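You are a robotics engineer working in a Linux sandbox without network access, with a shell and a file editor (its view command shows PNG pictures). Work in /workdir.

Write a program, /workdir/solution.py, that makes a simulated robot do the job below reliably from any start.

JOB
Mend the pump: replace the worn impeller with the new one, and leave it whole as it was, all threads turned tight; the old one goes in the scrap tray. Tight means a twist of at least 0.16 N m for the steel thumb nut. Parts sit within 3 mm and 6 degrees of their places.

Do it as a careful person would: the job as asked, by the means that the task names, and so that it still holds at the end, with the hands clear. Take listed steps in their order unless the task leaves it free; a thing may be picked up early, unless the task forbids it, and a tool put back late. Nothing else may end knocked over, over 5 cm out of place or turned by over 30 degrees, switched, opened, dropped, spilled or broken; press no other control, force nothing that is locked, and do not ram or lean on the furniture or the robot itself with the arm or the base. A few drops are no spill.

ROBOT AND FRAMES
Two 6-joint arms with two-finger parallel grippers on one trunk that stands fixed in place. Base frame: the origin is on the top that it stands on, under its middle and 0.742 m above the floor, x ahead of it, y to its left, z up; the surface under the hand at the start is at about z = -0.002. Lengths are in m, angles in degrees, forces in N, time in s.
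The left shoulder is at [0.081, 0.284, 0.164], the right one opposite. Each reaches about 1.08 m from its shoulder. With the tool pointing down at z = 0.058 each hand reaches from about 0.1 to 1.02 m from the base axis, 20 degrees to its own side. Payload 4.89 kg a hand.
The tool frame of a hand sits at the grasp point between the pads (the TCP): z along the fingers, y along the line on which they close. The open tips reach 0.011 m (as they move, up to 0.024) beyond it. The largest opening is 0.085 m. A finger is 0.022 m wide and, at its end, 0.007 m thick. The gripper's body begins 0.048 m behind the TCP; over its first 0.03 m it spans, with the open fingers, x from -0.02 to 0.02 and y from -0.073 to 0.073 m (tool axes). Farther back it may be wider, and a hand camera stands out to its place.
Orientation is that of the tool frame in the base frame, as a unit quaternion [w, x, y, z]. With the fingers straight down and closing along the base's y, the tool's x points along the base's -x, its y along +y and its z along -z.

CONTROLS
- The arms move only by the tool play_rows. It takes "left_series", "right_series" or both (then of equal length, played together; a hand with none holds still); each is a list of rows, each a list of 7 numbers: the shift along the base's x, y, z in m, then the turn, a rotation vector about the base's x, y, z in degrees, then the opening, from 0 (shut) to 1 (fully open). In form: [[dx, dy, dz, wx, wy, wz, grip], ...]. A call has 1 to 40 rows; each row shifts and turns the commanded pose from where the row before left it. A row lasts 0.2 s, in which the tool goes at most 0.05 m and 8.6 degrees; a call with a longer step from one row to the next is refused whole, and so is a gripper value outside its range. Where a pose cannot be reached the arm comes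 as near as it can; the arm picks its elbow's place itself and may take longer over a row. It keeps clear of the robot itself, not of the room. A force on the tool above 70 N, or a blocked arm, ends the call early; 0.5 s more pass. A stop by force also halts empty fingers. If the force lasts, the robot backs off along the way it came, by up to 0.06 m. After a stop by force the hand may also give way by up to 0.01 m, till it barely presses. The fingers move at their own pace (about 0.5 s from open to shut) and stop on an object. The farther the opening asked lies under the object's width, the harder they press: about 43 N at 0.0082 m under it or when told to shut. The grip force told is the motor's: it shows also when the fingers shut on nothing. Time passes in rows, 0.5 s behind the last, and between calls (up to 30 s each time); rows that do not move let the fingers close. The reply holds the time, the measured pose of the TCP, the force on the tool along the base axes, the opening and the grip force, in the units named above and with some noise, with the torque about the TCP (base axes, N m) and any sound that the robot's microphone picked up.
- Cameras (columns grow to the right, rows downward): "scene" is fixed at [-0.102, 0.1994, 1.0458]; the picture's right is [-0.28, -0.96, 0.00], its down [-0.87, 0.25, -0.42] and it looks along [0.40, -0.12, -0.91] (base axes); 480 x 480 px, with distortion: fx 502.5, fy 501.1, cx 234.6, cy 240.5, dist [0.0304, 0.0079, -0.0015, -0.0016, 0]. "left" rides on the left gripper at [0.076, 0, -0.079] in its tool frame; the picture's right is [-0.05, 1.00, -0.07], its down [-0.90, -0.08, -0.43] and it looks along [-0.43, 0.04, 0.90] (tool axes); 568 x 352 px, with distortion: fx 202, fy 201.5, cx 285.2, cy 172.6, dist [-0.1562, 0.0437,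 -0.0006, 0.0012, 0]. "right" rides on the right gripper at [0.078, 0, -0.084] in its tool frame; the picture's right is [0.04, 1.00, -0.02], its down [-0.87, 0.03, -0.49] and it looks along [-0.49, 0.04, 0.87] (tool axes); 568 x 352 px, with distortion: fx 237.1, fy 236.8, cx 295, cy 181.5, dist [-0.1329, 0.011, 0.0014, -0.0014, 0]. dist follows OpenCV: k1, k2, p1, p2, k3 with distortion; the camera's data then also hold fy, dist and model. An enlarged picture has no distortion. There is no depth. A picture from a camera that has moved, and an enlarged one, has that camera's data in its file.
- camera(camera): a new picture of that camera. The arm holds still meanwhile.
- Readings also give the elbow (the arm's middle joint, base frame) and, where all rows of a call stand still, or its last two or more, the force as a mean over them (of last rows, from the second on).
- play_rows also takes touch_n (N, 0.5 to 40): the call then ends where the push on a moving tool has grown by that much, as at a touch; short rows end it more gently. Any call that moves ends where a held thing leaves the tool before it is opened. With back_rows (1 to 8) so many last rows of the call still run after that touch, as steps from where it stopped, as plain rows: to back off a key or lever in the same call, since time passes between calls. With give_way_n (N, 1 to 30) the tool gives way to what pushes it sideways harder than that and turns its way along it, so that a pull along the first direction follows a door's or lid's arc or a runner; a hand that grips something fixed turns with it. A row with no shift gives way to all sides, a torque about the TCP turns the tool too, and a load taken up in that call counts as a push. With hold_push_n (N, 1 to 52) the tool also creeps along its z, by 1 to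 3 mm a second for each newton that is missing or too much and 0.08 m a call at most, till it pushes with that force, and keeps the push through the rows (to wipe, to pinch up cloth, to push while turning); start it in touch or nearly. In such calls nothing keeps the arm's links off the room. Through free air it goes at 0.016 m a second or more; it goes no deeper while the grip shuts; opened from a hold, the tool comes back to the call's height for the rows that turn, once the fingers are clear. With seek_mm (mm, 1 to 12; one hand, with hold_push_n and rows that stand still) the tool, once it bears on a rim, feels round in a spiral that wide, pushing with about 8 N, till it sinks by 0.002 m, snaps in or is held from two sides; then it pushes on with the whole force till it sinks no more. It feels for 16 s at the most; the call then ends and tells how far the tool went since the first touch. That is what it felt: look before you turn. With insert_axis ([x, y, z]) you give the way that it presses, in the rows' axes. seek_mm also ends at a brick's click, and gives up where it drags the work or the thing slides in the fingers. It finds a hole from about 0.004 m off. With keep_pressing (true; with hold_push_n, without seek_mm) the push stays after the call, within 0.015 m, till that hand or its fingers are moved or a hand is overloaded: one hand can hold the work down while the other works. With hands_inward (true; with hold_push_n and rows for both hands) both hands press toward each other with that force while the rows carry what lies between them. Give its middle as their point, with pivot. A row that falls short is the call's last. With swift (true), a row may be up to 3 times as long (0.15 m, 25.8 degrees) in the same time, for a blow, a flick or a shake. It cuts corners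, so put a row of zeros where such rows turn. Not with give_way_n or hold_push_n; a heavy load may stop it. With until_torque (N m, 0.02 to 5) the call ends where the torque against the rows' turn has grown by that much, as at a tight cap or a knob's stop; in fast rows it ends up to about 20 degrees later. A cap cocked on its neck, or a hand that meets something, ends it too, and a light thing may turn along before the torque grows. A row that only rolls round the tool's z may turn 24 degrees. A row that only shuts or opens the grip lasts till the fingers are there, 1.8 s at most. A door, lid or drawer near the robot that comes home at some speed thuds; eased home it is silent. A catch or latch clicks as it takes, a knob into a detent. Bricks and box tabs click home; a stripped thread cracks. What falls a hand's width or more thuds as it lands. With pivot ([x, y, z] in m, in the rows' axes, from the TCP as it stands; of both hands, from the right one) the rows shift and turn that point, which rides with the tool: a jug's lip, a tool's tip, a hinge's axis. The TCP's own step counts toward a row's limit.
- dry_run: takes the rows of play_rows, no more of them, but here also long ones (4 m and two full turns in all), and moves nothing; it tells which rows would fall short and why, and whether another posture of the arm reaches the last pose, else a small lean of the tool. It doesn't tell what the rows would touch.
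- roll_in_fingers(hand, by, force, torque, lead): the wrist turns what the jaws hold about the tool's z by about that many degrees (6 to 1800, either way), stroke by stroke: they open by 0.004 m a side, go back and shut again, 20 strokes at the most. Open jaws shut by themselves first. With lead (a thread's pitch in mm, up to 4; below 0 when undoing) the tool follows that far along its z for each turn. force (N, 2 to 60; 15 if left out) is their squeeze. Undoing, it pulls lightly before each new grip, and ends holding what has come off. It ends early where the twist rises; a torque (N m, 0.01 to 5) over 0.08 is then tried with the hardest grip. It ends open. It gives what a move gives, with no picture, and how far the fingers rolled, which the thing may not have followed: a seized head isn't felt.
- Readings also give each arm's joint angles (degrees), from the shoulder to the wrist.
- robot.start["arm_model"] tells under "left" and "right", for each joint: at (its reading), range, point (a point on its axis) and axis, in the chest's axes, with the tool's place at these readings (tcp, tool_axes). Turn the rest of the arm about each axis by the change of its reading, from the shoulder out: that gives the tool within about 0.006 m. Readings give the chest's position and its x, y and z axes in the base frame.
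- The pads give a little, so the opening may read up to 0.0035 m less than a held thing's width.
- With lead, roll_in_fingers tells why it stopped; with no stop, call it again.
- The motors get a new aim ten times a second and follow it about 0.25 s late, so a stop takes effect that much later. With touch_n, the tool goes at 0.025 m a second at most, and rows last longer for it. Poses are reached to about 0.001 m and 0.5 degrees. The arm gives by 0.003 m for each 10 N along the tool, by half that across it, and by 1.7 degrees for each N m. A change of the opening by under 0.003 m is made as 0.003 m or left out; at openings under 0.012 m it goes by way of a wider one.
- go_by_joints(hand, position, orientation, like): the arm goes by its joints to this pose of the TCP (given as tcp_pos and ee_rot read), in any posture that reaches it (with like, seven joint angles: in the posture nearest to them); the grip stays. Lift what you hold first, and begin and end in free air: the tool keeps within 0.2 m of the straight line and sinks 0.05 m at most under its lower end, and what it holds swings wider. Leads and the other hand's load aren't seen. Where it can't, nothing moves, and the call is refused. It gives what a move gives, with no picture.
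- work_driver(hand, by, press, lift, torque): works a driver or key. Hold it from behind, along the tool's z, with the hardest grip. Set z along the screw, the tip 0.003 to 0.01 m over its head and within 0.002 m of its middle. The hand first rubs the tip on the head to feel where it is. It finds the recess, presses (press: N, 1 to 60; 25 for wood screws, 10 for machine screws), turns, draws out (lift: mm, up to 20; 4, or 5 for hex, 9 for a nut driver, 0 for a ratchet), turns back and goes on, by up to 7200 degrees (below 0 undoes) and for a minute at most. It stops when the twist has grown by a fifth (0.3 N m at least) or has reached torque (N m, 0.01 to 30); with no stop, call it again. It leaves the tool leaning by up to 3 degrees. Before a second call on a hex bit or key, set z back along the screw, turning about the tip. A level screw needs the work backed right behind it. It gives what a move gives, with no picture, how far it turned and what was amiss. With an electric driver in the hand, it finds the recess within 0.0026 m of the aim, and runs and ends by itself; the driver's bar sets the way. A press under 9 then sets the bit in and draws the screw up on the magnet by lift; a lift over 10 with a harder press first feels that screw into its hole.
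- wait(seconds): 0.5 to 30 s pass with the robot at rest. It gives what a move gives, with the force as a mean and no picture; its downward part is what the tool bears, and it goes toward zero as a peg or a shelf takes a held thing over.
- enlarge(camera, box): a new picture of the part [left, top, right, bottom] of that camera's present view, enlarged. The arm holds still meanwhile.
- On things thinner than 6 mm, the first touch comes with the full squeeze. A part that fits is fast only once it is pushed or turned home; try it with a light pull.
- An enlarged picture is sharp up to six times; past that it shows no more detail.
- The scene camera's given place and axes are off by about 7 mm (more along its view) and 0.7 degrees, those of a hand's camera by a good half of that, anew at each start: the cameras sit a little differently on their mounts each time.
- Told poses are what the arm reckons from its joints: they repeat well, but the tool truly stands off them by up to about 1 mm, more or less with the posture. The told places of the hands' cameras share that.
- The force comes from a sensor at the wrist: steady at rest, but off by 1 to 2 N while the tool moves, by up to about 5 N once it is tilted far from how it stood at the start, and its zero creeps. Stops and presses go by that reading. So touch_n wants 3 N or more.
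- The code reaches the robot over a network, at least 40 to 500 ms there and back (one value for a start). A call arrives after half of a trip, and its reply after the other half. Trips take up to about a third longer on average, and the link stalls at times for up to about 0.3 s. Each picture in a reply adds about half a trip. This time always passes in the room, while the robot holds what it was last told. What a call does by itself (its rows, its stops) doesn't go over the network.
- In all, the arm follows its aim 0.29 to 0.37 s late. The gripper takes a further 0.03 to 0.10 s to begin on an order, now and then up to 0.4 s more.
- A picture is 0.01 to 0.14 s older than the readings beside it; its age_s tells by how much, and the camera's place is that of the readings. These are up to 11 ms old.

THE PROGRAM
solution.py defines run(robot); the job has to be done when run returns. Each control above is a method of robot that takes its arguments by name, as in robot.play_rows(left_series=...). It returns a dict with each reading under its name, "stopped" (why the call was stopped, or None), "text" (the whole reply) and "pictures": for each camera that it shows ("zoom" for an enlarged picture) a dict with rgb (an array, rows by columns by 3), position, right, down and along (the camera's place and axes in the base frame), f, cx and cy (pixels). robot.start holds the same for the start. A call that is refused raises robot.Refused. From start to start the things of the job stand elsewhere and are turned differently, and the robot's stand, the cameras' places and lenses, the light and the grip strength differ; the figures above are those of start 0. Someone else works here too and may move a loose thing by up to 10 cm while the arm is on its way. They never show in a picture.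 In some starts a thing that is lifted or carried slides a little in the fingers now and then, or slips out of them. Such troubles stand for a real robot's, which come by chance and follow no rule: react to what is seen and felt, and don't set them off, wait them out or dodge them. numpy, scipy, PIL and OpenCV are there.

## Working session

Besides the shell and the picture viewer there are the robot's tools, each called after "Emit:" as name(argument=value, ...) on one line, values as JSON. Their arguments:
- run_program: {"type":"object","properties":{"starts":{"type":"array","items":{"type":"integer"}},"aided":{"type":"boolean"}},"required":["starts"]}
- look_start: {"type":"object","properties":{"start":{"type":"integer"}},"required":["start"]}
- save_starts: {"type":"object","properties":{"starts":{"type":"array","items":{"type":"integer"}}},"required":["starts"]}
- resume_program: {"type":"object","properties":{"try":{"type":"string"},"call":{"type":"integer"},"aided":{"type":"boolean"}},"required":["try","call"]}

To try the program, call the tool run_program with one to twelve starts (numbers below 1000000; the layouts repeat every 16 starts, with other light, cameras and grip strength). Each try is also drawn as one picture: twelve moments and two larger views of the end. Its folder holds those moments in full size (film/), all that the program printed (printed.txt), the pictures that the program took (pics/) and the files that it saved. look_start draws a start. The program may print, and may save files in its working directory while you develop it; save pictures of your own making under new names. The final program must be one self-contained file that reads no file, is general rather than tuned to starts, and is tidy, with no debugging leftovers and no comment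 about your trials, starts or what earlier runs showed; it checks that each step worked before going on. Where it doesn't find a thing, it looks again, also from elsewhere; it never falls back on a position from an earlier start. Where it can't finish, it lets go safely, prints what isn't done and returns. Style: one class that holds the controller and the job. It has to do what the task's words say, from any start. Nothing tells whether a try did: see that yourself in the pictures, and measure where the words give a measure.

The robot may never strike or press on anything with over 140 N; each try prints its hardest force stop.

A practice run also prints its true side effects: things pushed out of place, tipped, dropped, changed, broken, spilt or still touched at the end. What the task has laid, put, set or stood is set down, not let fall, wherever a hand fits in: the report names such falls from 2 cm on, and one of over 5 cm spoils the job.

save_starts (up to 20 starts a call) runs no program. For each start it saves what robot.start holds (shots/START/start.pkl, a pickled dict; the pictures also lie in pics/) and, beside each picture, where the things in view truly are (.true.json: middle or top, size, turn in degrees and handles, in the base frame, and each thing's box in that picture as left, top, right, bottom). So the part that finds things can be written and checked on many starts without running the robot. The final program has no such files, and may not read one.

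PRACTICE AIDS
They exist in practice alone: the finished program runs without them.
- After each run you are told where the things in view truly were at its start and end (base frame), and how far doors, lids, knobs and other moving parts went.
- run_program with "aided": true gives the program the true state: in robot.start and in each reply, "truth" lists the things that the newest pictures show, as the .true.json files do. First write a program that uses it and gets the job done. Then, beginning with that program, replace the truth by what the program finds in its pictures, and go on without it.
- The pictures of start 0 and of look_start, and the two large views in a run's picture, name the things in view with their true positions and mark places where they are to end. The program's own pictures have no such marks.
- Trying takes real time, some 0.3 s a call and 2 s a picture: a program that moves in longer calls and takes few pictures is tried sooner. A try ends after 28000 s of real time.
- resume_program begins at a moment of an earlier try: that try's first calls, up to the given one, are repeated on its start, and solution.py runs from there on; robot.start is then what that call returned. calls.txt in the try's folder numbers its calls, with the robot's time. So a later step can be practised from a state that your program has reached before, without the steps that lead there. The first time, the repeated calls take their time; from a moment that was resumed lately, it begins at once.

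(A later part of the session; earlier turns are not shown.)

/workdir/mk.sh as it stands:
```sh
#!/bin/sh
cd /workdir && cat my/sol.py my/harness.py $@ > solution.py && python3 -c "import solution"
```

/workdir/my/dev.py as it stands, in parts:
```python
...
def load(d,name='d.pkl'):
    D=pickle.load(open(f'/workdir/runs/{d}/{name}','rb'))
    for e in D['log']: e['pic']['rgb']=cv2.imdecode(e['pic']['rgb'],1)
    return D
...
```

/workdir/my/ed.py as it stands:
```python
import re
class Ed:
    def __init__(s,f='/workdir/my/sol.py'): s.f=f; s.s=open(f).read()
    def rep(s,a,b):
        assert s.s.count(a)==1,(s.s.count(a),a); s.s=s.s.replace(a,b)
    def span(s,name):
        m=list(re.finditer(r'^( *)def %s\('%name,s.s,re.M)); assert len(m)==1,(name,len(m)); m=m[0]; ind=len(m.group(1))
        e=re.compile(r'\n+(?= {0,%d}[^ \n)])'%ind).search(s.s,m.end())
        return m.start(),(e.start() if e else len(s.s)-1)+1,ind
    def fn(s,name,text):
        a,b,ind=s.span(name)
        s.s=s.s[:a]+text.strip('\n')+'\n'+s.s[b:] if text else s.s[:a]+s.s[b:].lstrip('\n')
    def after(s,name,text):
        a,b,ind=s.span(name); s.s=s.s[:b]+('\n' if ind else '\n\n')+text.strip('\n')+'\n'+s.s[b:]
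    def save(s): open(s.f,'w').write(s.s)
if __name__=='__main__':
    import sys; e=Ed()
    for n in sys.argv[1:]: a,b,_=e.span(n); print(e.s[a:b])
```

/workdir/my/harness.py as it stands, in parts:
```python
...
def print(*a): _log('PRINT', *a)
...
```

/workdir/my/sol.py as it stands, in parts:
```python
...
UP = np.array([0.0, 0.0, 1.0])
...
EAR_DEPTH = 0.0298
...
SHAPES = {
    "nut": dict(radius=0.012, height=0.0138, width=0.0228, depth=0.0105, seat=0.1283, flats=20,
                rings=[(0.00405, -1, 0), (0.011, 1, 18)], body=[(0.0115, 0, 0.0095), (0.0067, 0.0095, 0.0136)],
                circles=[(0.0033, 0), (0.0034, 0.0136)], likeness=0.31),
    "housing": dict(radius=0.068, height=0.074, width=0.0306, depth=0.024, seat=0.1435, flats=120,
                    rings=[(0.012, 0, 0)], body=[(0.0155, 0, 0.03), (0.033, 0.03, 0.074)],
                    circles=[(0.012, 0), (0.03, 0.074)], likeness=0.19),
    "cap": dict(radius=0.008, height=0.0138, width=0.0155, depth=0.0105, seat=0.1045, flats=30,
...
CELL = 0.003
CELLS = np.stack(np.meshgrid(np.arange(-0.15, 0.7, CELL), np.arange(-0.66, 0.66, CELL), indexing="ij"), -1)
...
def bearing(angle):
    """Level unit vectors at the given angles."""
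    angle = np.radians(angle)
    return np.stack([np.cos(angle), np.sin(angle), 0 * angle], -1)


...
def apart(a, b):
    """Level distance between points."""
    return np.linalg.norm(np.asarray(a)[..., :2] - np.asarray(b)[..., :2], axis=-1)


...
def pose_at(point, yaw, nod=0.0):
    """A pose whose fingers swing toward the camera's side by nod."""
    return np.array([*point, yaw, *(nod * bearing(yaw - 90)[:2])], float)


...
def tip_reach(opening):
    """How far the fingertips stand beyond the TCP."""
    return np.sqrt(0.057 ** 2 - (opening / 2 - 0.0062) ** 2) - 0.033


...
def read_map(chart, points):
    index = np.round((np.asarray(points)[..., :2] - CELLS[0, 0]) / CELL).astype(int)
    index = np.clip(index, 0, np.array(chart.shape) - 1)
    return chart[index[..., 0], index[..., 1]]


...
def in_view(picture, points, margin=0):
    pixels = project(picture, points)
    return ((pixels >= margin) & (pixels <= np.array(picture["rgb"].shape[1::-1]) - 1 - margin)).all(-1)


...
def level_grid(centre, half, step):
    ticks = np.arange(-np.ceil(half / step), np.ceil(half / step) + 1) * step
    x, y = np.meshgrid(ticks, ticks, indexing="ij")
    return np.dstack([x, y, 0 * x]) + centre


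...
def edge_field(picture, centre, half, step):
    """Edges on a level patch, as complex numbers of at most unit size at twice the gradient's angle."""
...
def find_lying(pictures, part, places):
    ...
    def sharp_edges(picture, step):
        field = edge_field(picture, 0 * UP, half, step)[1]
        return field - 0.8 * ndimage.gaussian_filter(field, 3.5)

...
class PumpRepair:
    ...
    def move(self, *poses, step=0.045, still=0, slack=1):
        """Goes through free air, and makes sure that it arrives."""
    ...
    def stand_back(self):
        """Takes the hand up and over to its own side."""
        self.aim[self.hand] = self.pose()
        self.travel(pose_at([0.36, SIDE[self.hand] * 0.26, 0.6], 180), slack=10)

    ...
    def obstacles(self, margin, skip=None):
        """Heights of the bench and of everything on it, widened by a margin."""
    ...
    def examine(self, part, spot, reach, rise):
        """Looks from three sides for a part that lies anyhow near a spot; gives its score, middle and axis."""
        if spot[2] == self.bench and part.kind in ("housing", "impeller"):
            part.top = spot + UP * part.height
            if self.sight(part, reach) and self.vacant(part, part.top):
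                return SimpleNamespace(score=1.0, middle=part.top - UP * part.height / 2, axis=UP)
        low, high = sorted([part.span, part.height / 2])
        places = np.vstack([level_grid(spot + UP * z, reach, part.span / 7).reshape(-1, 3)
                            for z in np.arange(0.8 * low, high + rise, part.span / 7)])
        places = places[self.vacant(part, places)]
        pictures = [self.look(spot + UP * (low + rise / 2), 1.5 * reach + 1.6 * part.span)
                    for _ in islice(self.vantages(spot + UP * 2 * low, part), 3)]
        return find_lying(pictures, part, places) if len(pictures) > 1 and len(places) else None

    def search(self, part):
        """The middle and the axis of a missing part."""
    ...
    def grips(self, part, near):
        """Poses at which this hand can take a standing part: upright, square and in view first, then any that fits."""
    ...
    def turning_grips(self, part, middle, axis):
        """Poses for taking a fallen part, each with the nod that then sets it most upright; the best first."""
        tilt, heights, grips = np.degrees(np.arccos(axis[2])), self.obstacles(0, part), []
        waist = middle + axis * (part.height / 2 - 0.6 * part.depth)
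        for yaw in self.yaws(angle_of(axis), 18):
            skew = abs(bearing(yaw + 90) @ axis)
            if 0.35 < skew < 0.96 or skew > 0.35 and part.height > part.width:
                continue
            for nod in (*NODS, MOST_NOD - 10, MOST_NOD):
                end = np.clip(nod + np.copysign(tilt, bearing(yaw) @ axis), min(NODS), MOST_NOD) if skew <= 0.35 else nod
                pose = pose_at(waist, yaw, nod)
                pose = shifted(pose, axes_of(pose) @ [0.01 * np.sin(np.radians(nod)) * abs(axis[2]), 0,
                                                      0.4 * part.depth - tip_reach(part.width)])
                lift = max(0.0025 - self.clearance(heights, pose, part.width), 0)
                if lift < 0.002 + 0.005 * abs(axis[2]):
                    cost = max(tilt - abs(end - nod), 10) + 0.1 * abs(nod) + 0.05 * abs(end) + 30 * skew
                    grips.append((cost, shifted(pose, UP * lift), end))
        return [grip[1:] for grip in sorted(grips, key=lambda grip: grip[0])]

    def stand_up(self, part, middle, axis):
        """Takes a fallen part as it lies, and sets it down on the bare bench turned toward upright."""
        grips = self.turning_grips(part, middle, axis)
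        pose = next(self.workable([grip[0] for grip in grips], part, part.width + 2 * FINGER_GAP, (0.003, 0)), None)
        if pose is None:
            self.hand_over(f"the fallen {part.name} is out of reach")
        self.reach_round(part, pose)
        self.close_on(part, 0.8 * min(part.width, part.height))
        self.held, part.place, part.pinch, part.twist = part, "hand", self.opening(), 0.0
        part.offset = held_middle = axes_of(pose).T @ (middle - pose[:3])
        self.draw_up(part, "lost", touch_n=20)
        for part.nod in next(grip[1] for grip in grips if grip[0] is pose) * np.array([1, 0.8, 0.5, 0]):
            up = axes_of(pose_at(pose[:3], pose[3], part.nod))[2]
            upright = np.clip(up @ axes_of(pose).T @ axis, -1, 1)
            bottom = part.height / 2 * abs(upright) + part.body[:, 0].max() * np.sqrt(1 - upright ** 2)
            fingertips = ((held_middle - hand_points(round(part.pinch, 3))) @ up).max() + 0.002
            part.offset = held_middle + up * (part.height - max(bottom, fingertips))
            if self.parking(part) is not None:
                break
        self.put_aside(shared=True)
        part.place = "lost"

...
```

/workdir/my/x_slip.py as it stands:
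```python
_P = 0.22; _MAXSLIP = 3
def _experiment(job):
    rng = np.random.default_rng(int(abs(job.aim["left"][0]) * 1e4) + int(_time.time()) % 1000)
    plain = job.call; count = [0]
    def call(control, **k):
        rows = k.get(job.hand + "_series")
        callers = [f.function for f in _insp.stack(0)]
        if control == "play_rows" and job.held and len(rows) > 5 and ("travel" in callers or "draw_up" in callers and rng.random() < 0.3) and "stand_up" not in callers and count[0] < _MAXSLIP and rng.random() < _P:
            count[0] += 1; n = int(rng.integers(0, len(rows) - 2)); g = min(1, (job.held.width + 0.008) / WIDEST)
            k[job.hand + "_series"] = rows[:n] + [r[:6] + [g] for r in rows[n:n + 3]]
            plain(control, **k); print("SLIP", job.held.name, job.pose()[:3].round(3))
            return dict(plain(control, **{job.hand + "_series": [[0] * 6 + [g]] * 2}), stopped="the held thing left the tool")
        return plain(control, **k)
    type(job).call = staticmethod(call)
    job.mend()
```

```bash
cd /workdir/my; cat > /tmp/e7.py <<'EOF'
from ed import *
e=Ed()
e.rep("""body=[(0.0155, 0, 0.03), (0.033, 0.03, 0.074)],
                    circles=[(0.012, 0), (0.03, 0.074)], likeness=0.19),""","""body=[(0.0153, 0, EAR_DEPTH), (0.033, EAR_DEPTH, 0.036)],
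                    circles=[(0.012, 0)], likeness=0.22),""")
e.rep("""        field = edge_field(picture, 0 * UP, half, step)[1]
        return field - 0.8 * ndimage.gaussian_filter(field, 3.5)""","""        grid, field = edge_field(picture, 0 * UP, half, step)
        return (field - 0.8 * ndimage.gaussian_filter(field, 3.5)) * in_view(picture, grid)""")
e.rep("""        places = np.vstack([level_grid(spot + UP * z, reach, part.span / 7).reshape(-1, 3)
                            for z in np.arange(0.8 * low, high + rise, part.span / 7)])""","""        step = min(part.span / 7, 0.0024)
        places = np.vstack([level_grid(spot + UP * z, reach, step).reshape(-1, 3)
                            for z in np.arange(0.8 * low, np.hypot(low, high) + rise, step)])""")
e.rep("""        waist = middle + axis * (part.height / 2 - 0.6 * part.depth)""","""        waist = middle + axis * (part.height / 2 - 0.0065)""")
e.rep("0.4 * part.depth - tip_reach(part.width)])","0.0045 - tip_reach(part.width)])")
e.rep("part.body[:, 0].max() * np.sqrt","part.span * np.sqrt")
e.save()
EOF
PYTHONPATH=. python3 /tmp/e7.py; cd ..; cat > my/x_b.py <<'EOF'
def _experiment(job):
    import glob
    w = _sys.stdout.write; rng = np.random.default_rng(1)
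    job.stand_back(); job.hand = 'right'; job.terrain[:] = -1; job.move(pose_at([0.27, -0.05, 0.36], 270)); aim = dict(job.aim)
    R = []
    for run in ['023_start%d' % s for s in (0, 2, 5, 6, 7, 10, 11, 12, 14)] + ['029_start1', '029_start15', '029_start8']:
        d = _pk.load(open(f'/workdir/runs/{run}/d.pkl', 'rb')); S = [_pk.loads(v) for k, v in sorted(d['saved'].items())]
        for k, name in ((8, 'new impeller'), (9, 'shaft cap'), (10, 'housing'), (11, 'nut')):
            if k >= len(S): continue
            vars(job).update(S[k]); job.hand = 'right'; job.aim = dict(aim); job.held = None; job.jaws['right'] = 0.04
            for p in job.parts: p.span = max(b[0] for b in SHAPES[p.kind]['body']) * job.scale
            part = [p for p in job.parts if p.name.endswith(name)][0]; top0 = part.top.copy(); assert part.place == 'bench', (run, name, part.place)
            r = part.span if name != 'housing' else 0.06
            room = ndimage.distance_transform_edt((job.bare | (apart(CELLS, top0) < 0.035)) & (job.obstacles(0, part) < job.bench + 0.001)) * CELL - r
            for _ in range(6):
                while True:
                    part.top = top0 + rng.uniform(0.04, 0.1) * bearing(rng.uniform(0, 360))
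                    if read_map(room, part.top) > 0.004: break
                part.yaw = rng.uniform(0, 60)
                g = next(job.grips(part, None), None)
                R.append((run, name, part.top, read_map(room, part.top), apart(part.top, job.axis), g is not None, k, part.yaw))
                if g is None: w('%s %s (%.2f %.2f) room %.3f pump %.3f\n' % (run[9:], name[-3:], *part.top[:2], R[-1][3], R[-1][4]))
    w(f'{sum(not r[5] for r in R)} of {len(R)}\n'); _pk.dump(R, open('R.pkl', 'wb'))
EOF
./mk.sh my/x_b.py; grep -h "moved\|cannot be seen\|sight False" runs/023_*/log.txt | grep -v "!!" | wc -l; python3 - <<'EOF'
import re,glob,numpy as np
for f in sorted(glob.glob('/workdir/runs/02[1-4]_*/log.txt')):
    L=open(f).read().split('\n')
    for i,l in enumerate(L):
        if 'PRINT' in l and 'moved' in l:
            t=[x for x in L[i-4:i+60] if 'TRUE' in x and l.split()[-4] in x]
            p=[x for x in L[i:i+3] if '> ' in x][0]
            print(f[14:26],re.search(r'<.*?\]',p)[0], [re.search(r'\(.*\)',x)[0] for x in t[:2]])
EOF
```

```text
7
021_start0/l <new impeller bench [0.2781 0.0819 0.0125] []
021_start0/l <new impeller bench [0.2779 0.0817 0.0133] []
021_start0/l <new impeller bench [0.2779 0.0818 0.0125] []
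021_start0/l <new impeller bench [0.2779 0.082  0.0125] []Traceback (most recent call last):
  File "<stdin>", line 7, in <module>
IndexError: list index out of range
```

Emit:
run_program(starts=[3], aided=true)

```text
start 3: the program ran to its end; ended at 154 s after 638 calls; force stops 0; side effects: none; picture: runs/031_start3/film.png
truly, at the start (base frame, m): new impeller middle [0.022, 0.128, 0.001], turned -16.0 degrees; pump housing middle [0.176, 0.151, 0.099], turned -87.0 degrees; steel thumb nut middle [0.23, 0.154, 0.114], turned 35.0 degrees; steel thumb nut middle [0.145, 0.197, 0.114], turned 16.0 degrees; steel thumb nut middle [0.151, 0.102, 0.114], turned -87.0 degrees; scrap top [0.169, -0.069, -0.003], turned 19.0 degrees; leaflet middle [0.496, 0.168, 0.132], turned -91.0 degrees
truly, at the end (base frame, m): new impeller middle [0.022, 0.128, 0.001], turned -16.0 degrees; pump housing middle [0.176, 0.151, 0.099], turned -87.0 degrees; steel thumb nut middle [0.23, 0.154, 0.114], turned 35.0 degrees; steel thumb nut middle [0.145, 0.197, 0.114], turned 16.0 degrees; steel thumb nut middle [0.151, 0.102, 0.114], turned -87.0 degrees; scrap top [0.169, -0.069, -0.003], turned 19.0 degrees; scrap tray middle [0.169, -0.069, 0.008], turned 19.0 degrees; leaflet middle [0.496, 0.168, 0.132], turned -91.0 degrees
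5 cap (0.37 0.08) room 0.004 pump 0.209
7 ler (0.25 -0.11) room 0.006 pump 0.096
7 cap (0.29 0.02) room 0.007 pump 0.189
15 ler (0.06 0.20) room 0.093 pump 0.194
4 of 252
```

```bash
cd /workdir; sed -i 's/_P = 0.22; _MAXSLIP = 3/_P = 0.14; _MAXSLIP = 3/' my/x_slip.py; ./mk.sh my/x_slip.py
```

```text
(no output)
```

Emit:
run_program(starts=[15,3,4,7,8,0,2,5,10,11,12,14], aided=true)

```text
start 15: the program ran to its end; ended at 1801 s after 823 calls; force stops 0; side effects: none; picture: runs/032_start15/film.png
truly, at the start (base frame, m): new impeller middle [0.129, 0.187, 0.005], turned -61.0 degrees; pump housing middle [0.196, 0.061, 0.1], turned -89.0 degrees; steel thumb nut middle [0.249, 0.062, 0.114], turned -89.0 degrees; steel thumb nut middle [0.168, 0.106, 0.114], turned -89.0 degrees; steel thumb nut middle [0.17, 0.014, 0.115], turned -103.0 degrees; worn impeller middle [0.195, 0.061, 0.077], turned -89.0 degrees; scrap top [0.269, -0.113, 0.001], turned -23.0 degrees; leaflet middle [0.502, 0.182, 0.131], turned -83.0 degrees
truly, at the end (base frame, m): new impeller middle [0.196, 0.061, 0.077], turned -88.0 degrees; pump housing middle [0.196, 0.06, 0.1], turned -89.0 degrees; steel thumb nut middle [0.249, 0.062, 0.114], turned -163.0 degrees; steel thumb nut middle [0.168, 0.106, 0.114], turned -63.0 degrees; steel thumb nut middle [0.17, 0.014, 0.114], turned -59.0 degrees; worn impeller middle [0.27, -0.114, 0.009], turned -85.0 degrees; scrap top [0.269, -0.113, 0.001], turned -23.0 degrees
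178 301.5 SLIP first thumb nut [0.282 0.084 0.165]
280 796.1 SLIP shaft cap [0.195 0.061 0.14 ]
382 898.4 new impeller cannot be gripped squarely
584 1168.1 SLIP first thumb nut [0.248 0.061 0.165]
680 1283.3 first thumb nut cannot be gripped squarely
821 1796.3 The pump is mended.

start 3: the program ran to its end; ended at 2030 s after 837 calls; force stops 0; side effects: none; picture: runs/032_start3/film.png
truly, at the start (base frame, m): new impeller middle [0.022, 0.128, 0.001], turned -16.0 degrees; pump housing middle [0.176, 0.151, 0.099], turned -87.0 degrees; steel thumb nut middle [0.23, 0.154, 0.114], turned 35.0 degrees; steel thumb nut middle [0.145, 0.197, 0.114], turned 16.0 degrees; steel thumb nut middle [0.151, 0.102, 0.114], turned -87.0 degrees; scrap top [0.169, -0.069, -0.003], turned 19.0 degrees; leaflet middle [0.496, 0.168, 0.132], turned -91.0 degrees
truly, at the end (base frame, m): pump housing middle [0.176, 0.15, 0.099], turned -87.0 degrees; steel thumb nut middle [0.23, 0.154, 0.114], turned -173.0 degrees; steel thumb nut middle [0.145, 0.197, 0.114], turned 174.0 degrees; steel thumb nut middle [0.151, 0.102, 0.114], turned -104.0 degrees; worn impeller middle [0.167, -0.069, 0.005], turned -39.0 degrees; scrap top [0.169, -0.069, -0.003], turned 19.0 degrees
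149 325.9 SLIP first thumb nut [0.272 0.125 0.156]
178 402.4 second thumb nut's stud is out of reach
236 807.8 SLIP housing [0.19 0.185 0.211]
331 943.9 new impeller cannot be gripped squarely
501 1176.5 SLIP housing [0.212 0.237 0.211]
617 1329.5 first thumb nut has been moved
728 1608.4 second thumb nut's stud is out of reach
835 2024.4 The pump is mended.

start 4: the program ran to its end; ended at 1929 s after 777 calls; force stops 0; side effects: none; picture: runs/032_start4/film.png
truly, at the start (base frame, m): new impeller middle [0.219, -0.209, 0.004], turned -141.0 degrees; pump housing middle [0.174, -0.08, 0.112], turned -94.0 degrees; steel thumb nut middle [0.233, -0.084, 0.13], turned -92.0 degrees; steel thumb nut middle [0.147, -0.025, 0.129], turned -179.0 degrees; steel thumb nut middle [0.14, -0.129, 0.128], turned -94.0 degrees; scrap top [0.012, -0.21, 0.0], turned -94.0 degrees; leaflet middle [0.433, -0.144, 0.121], turned -92.0 degrees
truly, at the end (base frame, m): new impeller middle [0.173, -0.079, 0.086], turned -154.0 degrees; pump housing middle [0.173, -0.08, 0.112], turned -94.0 degrees; steel thumb nut middle [0.233, -0.084, 0.128], turned 80.0 degrees; steel thumb nut middle [0.147, -0.025, 0.128], turned -158.0 degrees; steel thumb nut middle [0.14, -0.129, 0.128], turned 26.0 degrees; worn impeller middle [0.012, -0.208, 0.008], turned -65.0 degrees; scrap top [0.012, -0.21, 0.0], turned -94.0 degrees
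310 882.3 new impeller has been moved
430 1001.0 new impeller cannot be gripped squarely
775 1924.7 The pump is mended.

start 7: the program ran to its end; ended at 1871 s after 826 calls; force stops 0; side effects: none; picture: runs/032_start7/film.png
truly, at the start (base frame, m): new impeller middle [0.243, -0.177, 0.004], turned -14.0 degrees; pump housing middle [0.158, -0.114, 0.109], turned -88.0 degrees; steel thumb nut middle [0.216, -0.111, 0.126], turned 170.0 degrees; steel thumb nut middle [0.127, -0.065, 0.124], turned -88.0 degrees; steel thumb nut middle [0.131, -0.166, 0.126], turned 170.0 degrees; scrap top [0.281, -0.406, 0.0], turned 23.0 degrees; leaflet middle [0.412, -0.034, 0.121], turned -76.0 degrees; scrap tray middle [0.281, -0.406, 0.011], turned 23.0 degrees
truly, at the end (base frame, m): new impeller middle [0.158, -0.114, 0.083], turned -87.0 degrees; pump housing middle [0.158, -0.115, 0.109], turned -88.0 degrees; steel thumb nut middle [0.216, -0.111, 0.124], turned -26.0 degrees; steel thumb nut middle [0.127, -0.065, 0.124], turned 61.0 degrees; steel thumb nut middle [0.131, -0.166, 0.124], turned -19.0 degrees; worn impeller middle [0.312, -0.395, 0.008], turned -125.0 degrees; scrap top [0.281, -0.406, 0.0], turned 23.0 degrees
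205 679.5 SLIP housing [0.204 0.127 0.13 ]
523 1070.2 housing has been moved
615 1190.1 housing has slid in fingers
824 1865.8 The pump is mended.

start 8: the program ran to its end; ended at 1848 s after 643 calls; force stops 0; side effects: none; picture: runs/032_start8/film.png
truly, at the start (base frame, m): new impeller middle [0.308, 0.072, 0.008], turned -43.0 degrees; pump housing middle [0.186, 0.051, 0.108], turned -90.0 degrees; shaft cap middle [0.185, 0.051, 0.1], turned -90.0 degrees; steel thumb nut middle [0.241, 0.051, 0.123], turned -90.0 degrees; steel thumb nut middle [0.158, 0.1, 0.123], turned -90.0 degrees; steel thumb nut middle [0.157, 0.003, 0.123], turned -90.0 degrees; worn impeller middle [0.185, 0.051, 0.084], turned -90.0 degrees; scrap top [0.141, -0.153, 0.004], turned 177.0 degrees; leaflet middle [0.502, 0.03, 0.129], turned -101.0 degrees
truly, at the end (base frame, m): new impeller middle [0.185, 0.051, 0.084], turned -150.0 degrees; pump housing middle [0.185, 0.052, 0.108], turned -91.0 degrees; shaft cap middle [0.185, 0.051, 0.1], turned 170.0 degrees; steel thumb nut middle [0.241, 0.051, 0.123], turned -91.0 degrees; steel thumb nut middle [0.158, 0.1, 0.123], turned -149.0 degrees; steel thumb nut middle [0.157, 0.003, 0.123], turned -101.0 degrees; worn impeller middle [0.145, -0.153, 0.012], turned -65.0 degrees; scrap top [0.141, -0.153, 0.004], turned 177.0 degrees
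231 822.5 SLIP shaft cap [0.3 0.134 0.07 ]
641 1842.1 The pump is mended.

start 0: the program ran to its end; ended at 1101 s after 562 calls; force stops 0; side effects: none; picture: runs/032_start0/film.png
truly, at the start (base frame, m): new impeller middle [0.278, 0.082, 0.005], turned -20.0 degrees; pump housing middle [0.188, 0.055, 0.1], turned -93.0 degrees; steel thumb nut middle [0.24, 0.053, 0.115], turned 50.0 degrees; steel thumb nut middle [0.163, 0.102, 0.114], turned -93.0 degrees; steel thumb nut middle [0.159, 0.011, 0.115], turned -76.0 degrees; worn impeller middle [0.187, 0.055, 0.077], turned -93.0 degrees; scrap top [0.105, -0.167, 0.002], turned -174.0 degrees; leaflet middle [0.48, 0.113, 0.122], turned -86.0 degrees
truly, at the end (base frame, m): new impeller middle [0.283, 0.123, 0.005], turned -32.0 degrees; pump housing middle [0.188, 0.055, 0.1], turned -93.0 degrees; steel thumb nut middle [0.275, 0.092, 0.009], turned -21.0 degrees; steel thumb nut middle [0.241, 0.179, 0.005], turned -43.0 degrees; steel thumb nut middle [0.137, -0.03, 0.005], turned -3.0 degrees; worn impeller middle [0.187, 0.055, 0.077], turned -93.0 degrees; scrap top [0.105, -0.167, 0.002], turned -174.0 degrees
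237 647.3 SLIP third thumb nut [0.298 0.003 0.09 ]
315 751.4 something is in way of third thumb nut
356 808.0 something is in way of third thumb nut
397 864.9 something is in way of third thumb nut
438 922.0 something is in way of third thumb nut
479 979.4 something is in way of third thumb nut
520 1036.7 something is in way of third thumb nut
561 1095.0 something is in way of third thumb nut
561 1095.0 Stopped, as something is in the way of the third thumb nut. Not done: taking off the third thumb nut, taking off the ho

start 2: the program ran to its end; ended at 1634 s after 670 calls; force stops 0; side effects: none; picture: runs/032_start2/film.png
truly, at the start (base frame, m): new impeller middle [0.306, -0.07, 0.007], turned 92.0 degrees; pump housing middle [0.202, 0.042, 0.1], turned -94.0 degrees; shaft cap middle [0.202, 0.042, 0.092], turned -94.0 degrees; steel thumb nut middle [0.253, 0.038, 0.115], turned 126.0 degrees; steel thumb nut middle [0.179, 0.089, 0.114], turned -94.0 degrees; steel thumb nut middle [0.172, -0.001, 0.114], turned 114.0 degrees; worn impeller middle [0.202, 0.042, 0.078], turned -94.0 degrees; scrap top [0.138, -0.171, 0.004], turned -97.0 degrees; leaflet middle [0.498, -0.001, 0.141], turned -92.0 degrees
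truly, at the end (base frame, m): new impeller middle [0.202, 0.042, 0.078], turned 86.0 degrees; pump housing middle [0.202, 0.041, 0.1], turned -94.0 degrees; shaft cap middle [0.202, 0.042, 0.092], turned -95.0 degrees; steel thumb nut middle [0.253, 0.038, 0.114], turned -144.0 degrees; steel thumb nut middle [0.179, 0.089, 0.114], turned -158.0 degrees; steel thumb nut middle [0.172, -0.001, 0.114], turned 87.0 degrees; worn impeller middle [0.139, -0.171, 0.011], turned -70.0 degrees; scrap top [0.138, -0.171, 0.004], turned -97.0 degrees
167 470.3 SLIP second thumb nut [ 0.137 -0.041 0.143]
553 1247.5 second thumb nut cannot be gripped squarely
668 1629.2 The pump is mended.

start 5: the program ran to its end; ended at 1354 s after 698 calls; force stops 0; side effects: none; picture: runs/032_start5/film.png
truly, at the start (base frame, m): new impeller middle [0.268, 0.122, 0.002], turned -141.0 degrees; pump housing middle [0.176, 0.015, 0.101], turned -97.0 degrees; shaft cap middle [0.176, 0.015, 0.092], turned -97.0 degrees; steel thumb nut middle [0.231, 0.008, 0.116], turned -97.0 degrees; steel thumb nut middle [0.154, 0.066, 0.116], turned 86.0 degrees; steel thumb nut middle [0.143, -0.03, 0.116], turned 177.0 degrees; worn impeller middle [0.176, 0.015, 0.077], turned -97.0 degrees; scrap top [0.181, -0.163, -0.002], turned -67.0 degrees; leaflet middle [0.454, -0.1, 0.119], turned -97.0 degrees
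truly, at the end (base frame, m): new impeller middle [0.176, 0.015, 0.077], turned 84.0 degrees; pump housing middle [0.361, 0.21, 0.031], turned -90.0 degrees; shaft cap middle [0.287, 0.201, 0.002], turned -151.0 degrees; steel thumb nut middle [0.316, -0.002, 0.001], turned -89.0 degrees; steel thumb nut middle [0.224, 0.181, 0.001], turned 29.0 degrees; steel thumb nut middle [0.271, -0.075, 0.001], turned 109.0 degrees; worn impeller middle [0.183, -0.162, 0.006], turned -125.0 degrees; scrap top [0.181, -0.163, -0.002], turned -67.0 degrees
264 753.9 SLIP new impeller [0.222 0.069 0.157]
396 933.7 SLIP shaft cap [0.211 0.026 0.17 ]
469 1028.9 fallen shaft cap is out of reach
507 1083.3 fallen shaft cap is out of reach
545 1136.8 fallen shaft cap is out of reach
583 1191.2 fallen shaft cap is out of reach
621 1244.1 fallen shaft cap is out of reach
659 1298.6 fallen shaft cap is out of reach
697 1352.2 fallen shaft cap is out of reach
697 1352.2 Stopped, as the fallen shaft cap is out of reach. Not done: fitting the shaft cap, fitting the housing, tightening the

start 10: the program ran to its end; ended at 2293 s after 863 calls; force stops 0; side effects: none; picture: runs/032_start10/film.png
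truly, at the start (base frame, m): new impeller middle [0.247, -0.066, -0.001], turned -55.0 degrees; pump housing middle [0.188, 0.122, 0.093], turned -89.0 degrees; shaft cap middle [0.188, 0.122, 0.084], turned -89.0 degrees; steel thumb nut middle [0.24, 0.122, 0.107], turned -45.0 degrees; steel thumb nut middle [0.161, 0.167, 0.107], turned -102.0 degrees; steel thumb nut middle [0.162, 0.076, 0.108], turned 4.0 degrees; worn impeller middle [0.188, 0.122, 0.07], turned -89.0 degrees; scrap top [0.084, -0.166, -0.005], turned -110.0 degrees; leaflet middle [0.502, 0.235, 0.125], turned -98.0 degrees
truly, at the end (base frame, m): new impeller middle [0.188, 0.121, 0.07], turned -89.0 degrees; pump housing middle [0.188, 0.121, 0.093], turned -89.0 degrees; shaft cap middle [0.188, 0.122, 0.084], turned 150.0 degrees; steel thumb nut middle [0.24, 0.122, 0.106], turned 108.0 degrees; steel thumb nut middle [0.161, 0.167, 0.106], turned 11.0 degrees; steel thumb nut middle [0.162, 0.076, 0.106], turned 130.0 degrees; worn impeller middle [0.09, -0.151, 0.003], turned -140.0 degrees; scrap top [0.084, -0.166, -0.005], turned -110.0 degrees
193 741.8 SLIP third thumb nut [0.156 0.035 0.149]
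331 976.8 SLIP worn impeller [0.14 0.006 0.086]
394 1087.0 worn impeller is out of reach
415 1121.8 SLIP worn impeller [ 0.125 -0.006 0.126]
861 2286.1 The pump is mended.

start 11: the program ran to its end; ended at 1669 s after 702 calls; force stops 0; side effects: none; picture: runs/032_start11/film.png
truly, at the start (base frame, m): new impeller middle [0.281, -0.077, 0.003], turned 47.0 degrees; pump housing middle [0.166, 0.029, 0.1], turned -85.0 degrees; steel thumb nut middle [0.22, 0.034, 0.115], turned -85.0 degrees; steel thumb nut middle [0.135, 0.074, 0.115], turned 54.0 degrees; steel thumb nut middle [0.143, -0.02, 0.115], turned -85.0 degrees; worn impeller middle [0.166, 0.029, 0.077], turned -85.0 degrees; scrap top [0.031, -0.231, -0.001], turned -97.0 degrees; leaflet middle [0.486, -0.018, 0.13], turned -96.0 degrees
truly, at the end (base frame, m): new impeller middle [0.166, 0.029, 0.077], turned 34.0 degrees; pump housing middle [0.167, 0.029, 0.1], turned -86.0 degrees; steel thumb nut middle [0.22, 0.034, 0.115], turned 42.0 degrees; steel thumb nut middle [0.135, 0.074, 0.115], turned 6.0 degrees; steel thumb nut middle [0.143, -0.02, 0.115], turned 4.0 degrees; worn impeller middle [0.033, -0.23, 0.007], turned -65.0 degrees; scrap top [0.031, -0.231, -0.001], turned -97.0 degrees
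368 878.4 shaft cap has been moved
700 1664.2 The pump is mended.

start 12: the program ran to its end; ended at 1689 s after 667 calls; force stops 0; side effects: none; picture: runs/032_start12/film.png
truly, at the start (base frame, m): new impeller middle [0.326, -0.085, 0.002], turned 108.0 degrees; pump housing middle [0.19, 0.078, 0.099], turned -90.0 degrees; steel thumb nut middle [0.244, 0.078, 0.113], turned -90.0 degrees; steel thumb nut middle [0.163, 0.125, 0.114], turned -91.0 degrees; steel thumb nut middle [0.162, 0.031, 0.114], turned -32.0 degrees; worn impeller middle [0.19, 0.078, 0.076], turned -90.0 degrees; scrap top [0.131, -0.143, -0.002], turned -78.0 degrees; leaflet middle [0.512, 0.037, 0.133], turned -88.0 degrees
truly, at the end (base frame, m): new impeller middle [0.19, 0.078, 0.076], turned 89.0 degrees; pump housing middle [0.191, 0.078, 0.099], turned -90.0 degrees; steel thumb nut middle [0.244, 0.078, 0.113], turned 6.0 degrees; steel thumb nut middle [0.163, 0.125, 0.113], turned -55.0 degrees; steel thumb nut middle [0.162, 0.031, 0.113], turned -90.0 degrees; worn impeller middle [0.132, -0.145, 0.006], turned -50.0 degrees; scrap top [0.131, -0.143, -0.002], turned -78.0 degrees
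341 885.0 shaft cap has been moved
665 1684.2 The pump is mended.

start 14: the program ran to its end; ended at 1587 s after 676 calls; force stops 1, the hardest at 70 N; side effects: none; picture: runs/032_start14/film.png
truly, at the start (base frame, m): new impeller middle [0.312, 0.061, -0.001], turned -102.0 degrees; pump housing middle [0.21, 0.136, 0.097], turned -96.0 degrees; steel thumb nut middle [0.264, 0.13, 0.112], turned 74.0 degrees; steel thumb nut middle [0.187, 0.186, 0.111], turned -96.0 degrees; steel thumb nut middle [0.177, 0.092, 0.112], turned 25.0 degrees; scrap top [0.304, -0.176, -0.005], turned -88.0 degrees; leaflet middle [0.483, 0.173, 0.118], turned -96.0 degrees; scrap tray middle [0.304, -0.176, 0.006], turned -88.0 degrees
truly, at the end (base frame, m): new impeller middle [0.21, 0.136, 0.073], turned -156.0 degrees; pump housing middle [0.275, 0.434, 0.028], turned -90.0 degrees; shaft cap middle [0.21, 0.136, 0.088], turned -142.0 degrees; steel thumb nut middle [0.343, 0.166, -0.002], turned 134.0 degrees; steel thumb nut middle [0.241, 0.269, -0.002], turned -43.0 degrees; steel thumb nut middle [0.217, -0.003, -0.002], turned -83.0 degrees; worn impeller middle [0.306, -0.176, 0.003], turned -60.0 degrees; scrap top [0.304, -0.176, -0.005], turned -88.0 degrees
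174 590.4 SLIP second thumb nut [0.178 0.057 0.163]
369 1118.4 SLIP shaft cap [0.284 0.209 0.098]
511 1355.4 shaft cap cannot be gripped squarely
593 1491.1 housing has been moved
674 1579.3 Stopped, as the arm was stopped on its way (stopped in row 34 (right hand): the force on the tool passed its limit at 7
```

```bash
cd /workdir; ./hl 032_start14 585 680 170 | grep -v "TRUE.*\(nut\|cap\|imp\)" | head -30; ./lg 032_start14 668 676 220 | grep " \. \|ELBOW"; grep -c ELBOW runs/032*/log.txt | tr '\n' ' '; grep -h "leant" runs/032*/log.txt | cut -c1-250 | head
```

```text
588 . play 9 {'touch_n': 5} [0.283 0.375 0.063 210.490] F [-0.6, 1.1, -0.7] Tz 0.0 o 0.040 g 0.0 
593 TRUE pump housing (0.274, 0.431, 0.028) -90.0 0
593 !! pick_up LookupError('the housing has been moved')
593 PRINT housing has been moved
593 > fit_housing <housing bench [0.284 0.375 0.063] y0.2>
610 < sight False <housing bench [0.284 0.375 0.063] y0.2>
610 > ex [0.284 0.375 -0.010], 0.022, 0.008 629 < sight False <housing lost [0.284 0.375 0.063] y0.2>
=> (0.244, [0.292 0.373 0.016], [-0.87 0.49 -0. ])
648 > stand_up <housing lost [0.260 0.391 0.016] y0.2>, [0.292 0.373 0.016], [-0.873 0.487 -0.003]
674 . play 34 [0.261 0.389 0.081 150.811] F [-2.0, 0.8, -0.5] Tz 0.0 o 0.040 g 0.1 ['stops so far: 1, the hardest at 70 N', 'stopped in row 34: the force on the tool pass
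674 !! stand_up RuntimeError('the arm was stopped on its way (stopped in row 34 (right hand): the force on the tool passed its limit at 70 N (the readings are from after 
674 PRINT Stopped, as the arm was stopped on its way (stopped in row 34 (right hand): the force on the tool passed its limit at 70 N (the readings are from after the stop
674 > withdraw 
676 cpu 55.99758931999996 wall 1328.74236478424
 668 1555.3 . dry right hand would fall short: row 7, 8, 9, 10, 11, 12, 13, 14, 15, 16, 17 (row 7: the arm would meet the robot's body; short by 0.0
 669 1555.3 . dry right hand would fall short: row 1, 2, 3, 4, 5, 6, 7, 8, 9, 10, 11 (row 1: the arm would meet the other arm; short by 0.015 m and 
 670 1555.3 . dry right hand would fall short: row 5, 6, 7, 8, 9, 10, 11, 12 (row 5: the arm would meet the other arm; short by 0.005 m and 6.0 degr
 671 1555.3 . dry right hand would fall short: row 1, 2, 3, 4, 5, 6, 7, 8, 9, 10, 11, 12, 13, 14, 15, 16, 17, 18, 19, 20, 21, 22, 23, 24, 25, 26, 27
 674 1579.3 . play 34 [0.2612 0.3896 0.0814 150.8115] F [-2.0, 0.8, -0.5] Tz 0.0 o 0.0408 g 0.1 ['stops so far: 1, the hardest at 70 N', 'stopped in row 34: the force on the tool passed its limit at 70 N (the readings ar
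 675 1579.3 . dry right hand would fall short: row 2, 3, 4, 5, 6, 7, 8, 9, 10, 11, 12, 13, 14, 15, 16, 17, 18, 19, 20, 21 (row 2: joint 3 at its end
 676 1586.8 . play 30 [0.3599 -0.2604 0.6 180.1146] F [-1.4, 0.7, -1.4] Tz -0.02 o 0.0408 g 0.1 ['stops so far: 1, the hardest at 70 N']
runs/032_start0/log.txt:0 runs/032_start10/log.txt:0 runs/032_start11/log.txt:0 runs/032_start12/log.txt:0 runs/032_start14/log.txt:0 runs/032_start15/log.txt:0 runs/032_start2/log.txt:0 runs/032_start3/log.txt:0 runs/032_start4/log.txt:0 runs/032_start5/log.txt:0 runs/032_start7/log.txt:0 runs/032_start8/log.txt:0 
```

```bash
cd /workdir; ./hl 032_start0 237 316 170 | grep -v "TRUE.*\(cap\|hous\|worn\)\|survey" | head -20;  grep "TRUE new" runs/032_start0/log.txt | cut -c1-80; ./hl 032_start5 396 470 170 | grep -v "TRUE.*\(nut\|imp\)\|survey" | head -20; ./lg 032_start5 425 470 200 | grep "dry" | sed -e 's/.*(row [0-9]*://' -e 's/short by.*//' | sort | uniq -c;  python3 - <<'EOF'
import pickle
for r,a,b in (('032_start0',280,300),('032_start5',455,470)):
    d=pickle.load(open(f'/workdir/runs/{r}/d.pkl','rb')); print([(e['n'],e['tag'][0]) for e in d['log'] if a<e['n']<b])
EOF
```

```text
237 HEARD 'thud'
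237 . play 7 [0.298 0.003 0.090 362.062] F [-0.3, 0.2, 0.6] Tz 0.01 o 0.029 g 0.0 ['heard: thud']
237 PRINT SLIP third nut [0.298 0.003 0.09 ]
238 !! set_down LookupError('the third nut slipped out of the fingers')
238 !! put_aside LookupError('the third nut slipped out of the fingers')
238 PRINT third nut slipped out of fingers
238 > remove <third nut lost [0.298 0.003 0.090] y-2.7>
238 > ex [0.298 0.003 -0.002], 0.022, 0.008 242 TRUE new impeller (0.282, 0.12, 0.005) -31.0 0
242 TRUE nut (0.275, 0.092, 0.009) -21.0 90
=> (0.042, [0.279 0.012 0.005], [-0.75 0.66 -0.02])
274 > ex [0.294 0.12 -0.002], 0.016, 0.008 => (0.378, [0.281 0.120 0.005], [-0.02 0. -1. ])
285 > stand_up <third nut lost [0.281 0.121 -0.000] y-2.7>, [0.281 0.120 0.005], [-0.016 0.004 -0.999]
289 . play 11 {'touch_n': 5} [0.276 0.131 0.032 289.962] F [0.1, 1.0, 0.1] Tz 0.05 o 0.032 g 0.1 ['stopped in row 11: touch']
294 TRUE new impeller (0.282, 0.121, 0.005) -31.0 0
315 !! stand_up LookupError('something is in the way of the third nut')
315 PRINT something is in way of third nut
315 > remove <third nut lost [0.281 0.121 -0.000] y-2.7>
315 > ex [0.281 0.121 -0.002], 0.022, 0.008 
   4    8.1       TRUE new impeller (0.278, 0.082, 0.005) -20.0 0 rel [ -63.5  3
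 242  651.9        TRUE new impeller (0.282, 0.12, 0.005) -31.0 0 rel [ -16.5  1
 294  729.6        TRUE new impeller (0.282, 0.121, 0.005) -31.0 0 rel [ -59.2  
 376  843.2        TRUE new impeller (0.283, 0.122, 0.005) -33.0 0 rel [ -57.6  
 417  900.3        TRUE new impeller (0.283, 0.122, 0.005) -32.0 0 rel [ -58.1  
 540 1073.0        TRUE new impeller (0.283, 0.123, 0.005) -32.0 0 rel [ -57.3  
396 HEARD 'thud'
396 . play 9 [0.211 0.025 0.169 235.437 ] F [-0.1, -0.6, 0.3] Tz -0.02 o 0.023 g 0.0 ['heard: thud']
396 PRINT SLIP shaft cap [0.211 0.026 0.17 ]
397 !! slip_over LookupError('the shaft cap slipped out of the fingers')
397 PRINT shaft cap slipped out of fingers
397 > fit_cap <shaft cap lost [0.211 0.026 0.169] y-0.2>, <new impeller pump [0.175 0.015 0.085] y-96.1>
397 > on_seat <shaft cap lost [0.211 0.026 0.169] y-0.2>
401 TRUE shaft cap (0.287, 0.201, 0.002) -151.0 90
408 < sight False <shaft cap lost [0.175 0.015 0.101] y-0.2>
419 < sight False <shaft cap lost [0.175 0.015 0.110] y-0.2>
430 < sight False <shaft cap lost [0.175 0.015 0.119] y-0.2>
430 < on_seat False <shaft cap lost [0.211 0.026 0.169] y-0.2>
455 > ex [0.285 0.201 -0.005], 0.016, 0.008 => (0.456, [0.286 0.202 0.002], [0.51 -0.85 -0.14])
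467 > stand_up <shaft cap lost [0.289 0.196 0.001] y-0.2>, [0.286 0.202 0.002], [0.509 -0.849 -0.136 ]
467 > change_hand 
469 !! stand_up LookupError('the fallen shaft cap is out of reach')
469 PRINT fallen shaft cap is out of reach
469 > fit_cap <shaft cap lost [0.289 0.196 0.001] y-0.2>, <new impeller pump [0.175 0.015 0.085] y-96.1>
[(281, 'examine'), (285, 'examine'), (294, 'survey'), (297, 'survey')]
[(459, 'examine'), (463, 'examine'), (467, 'examine')]
```

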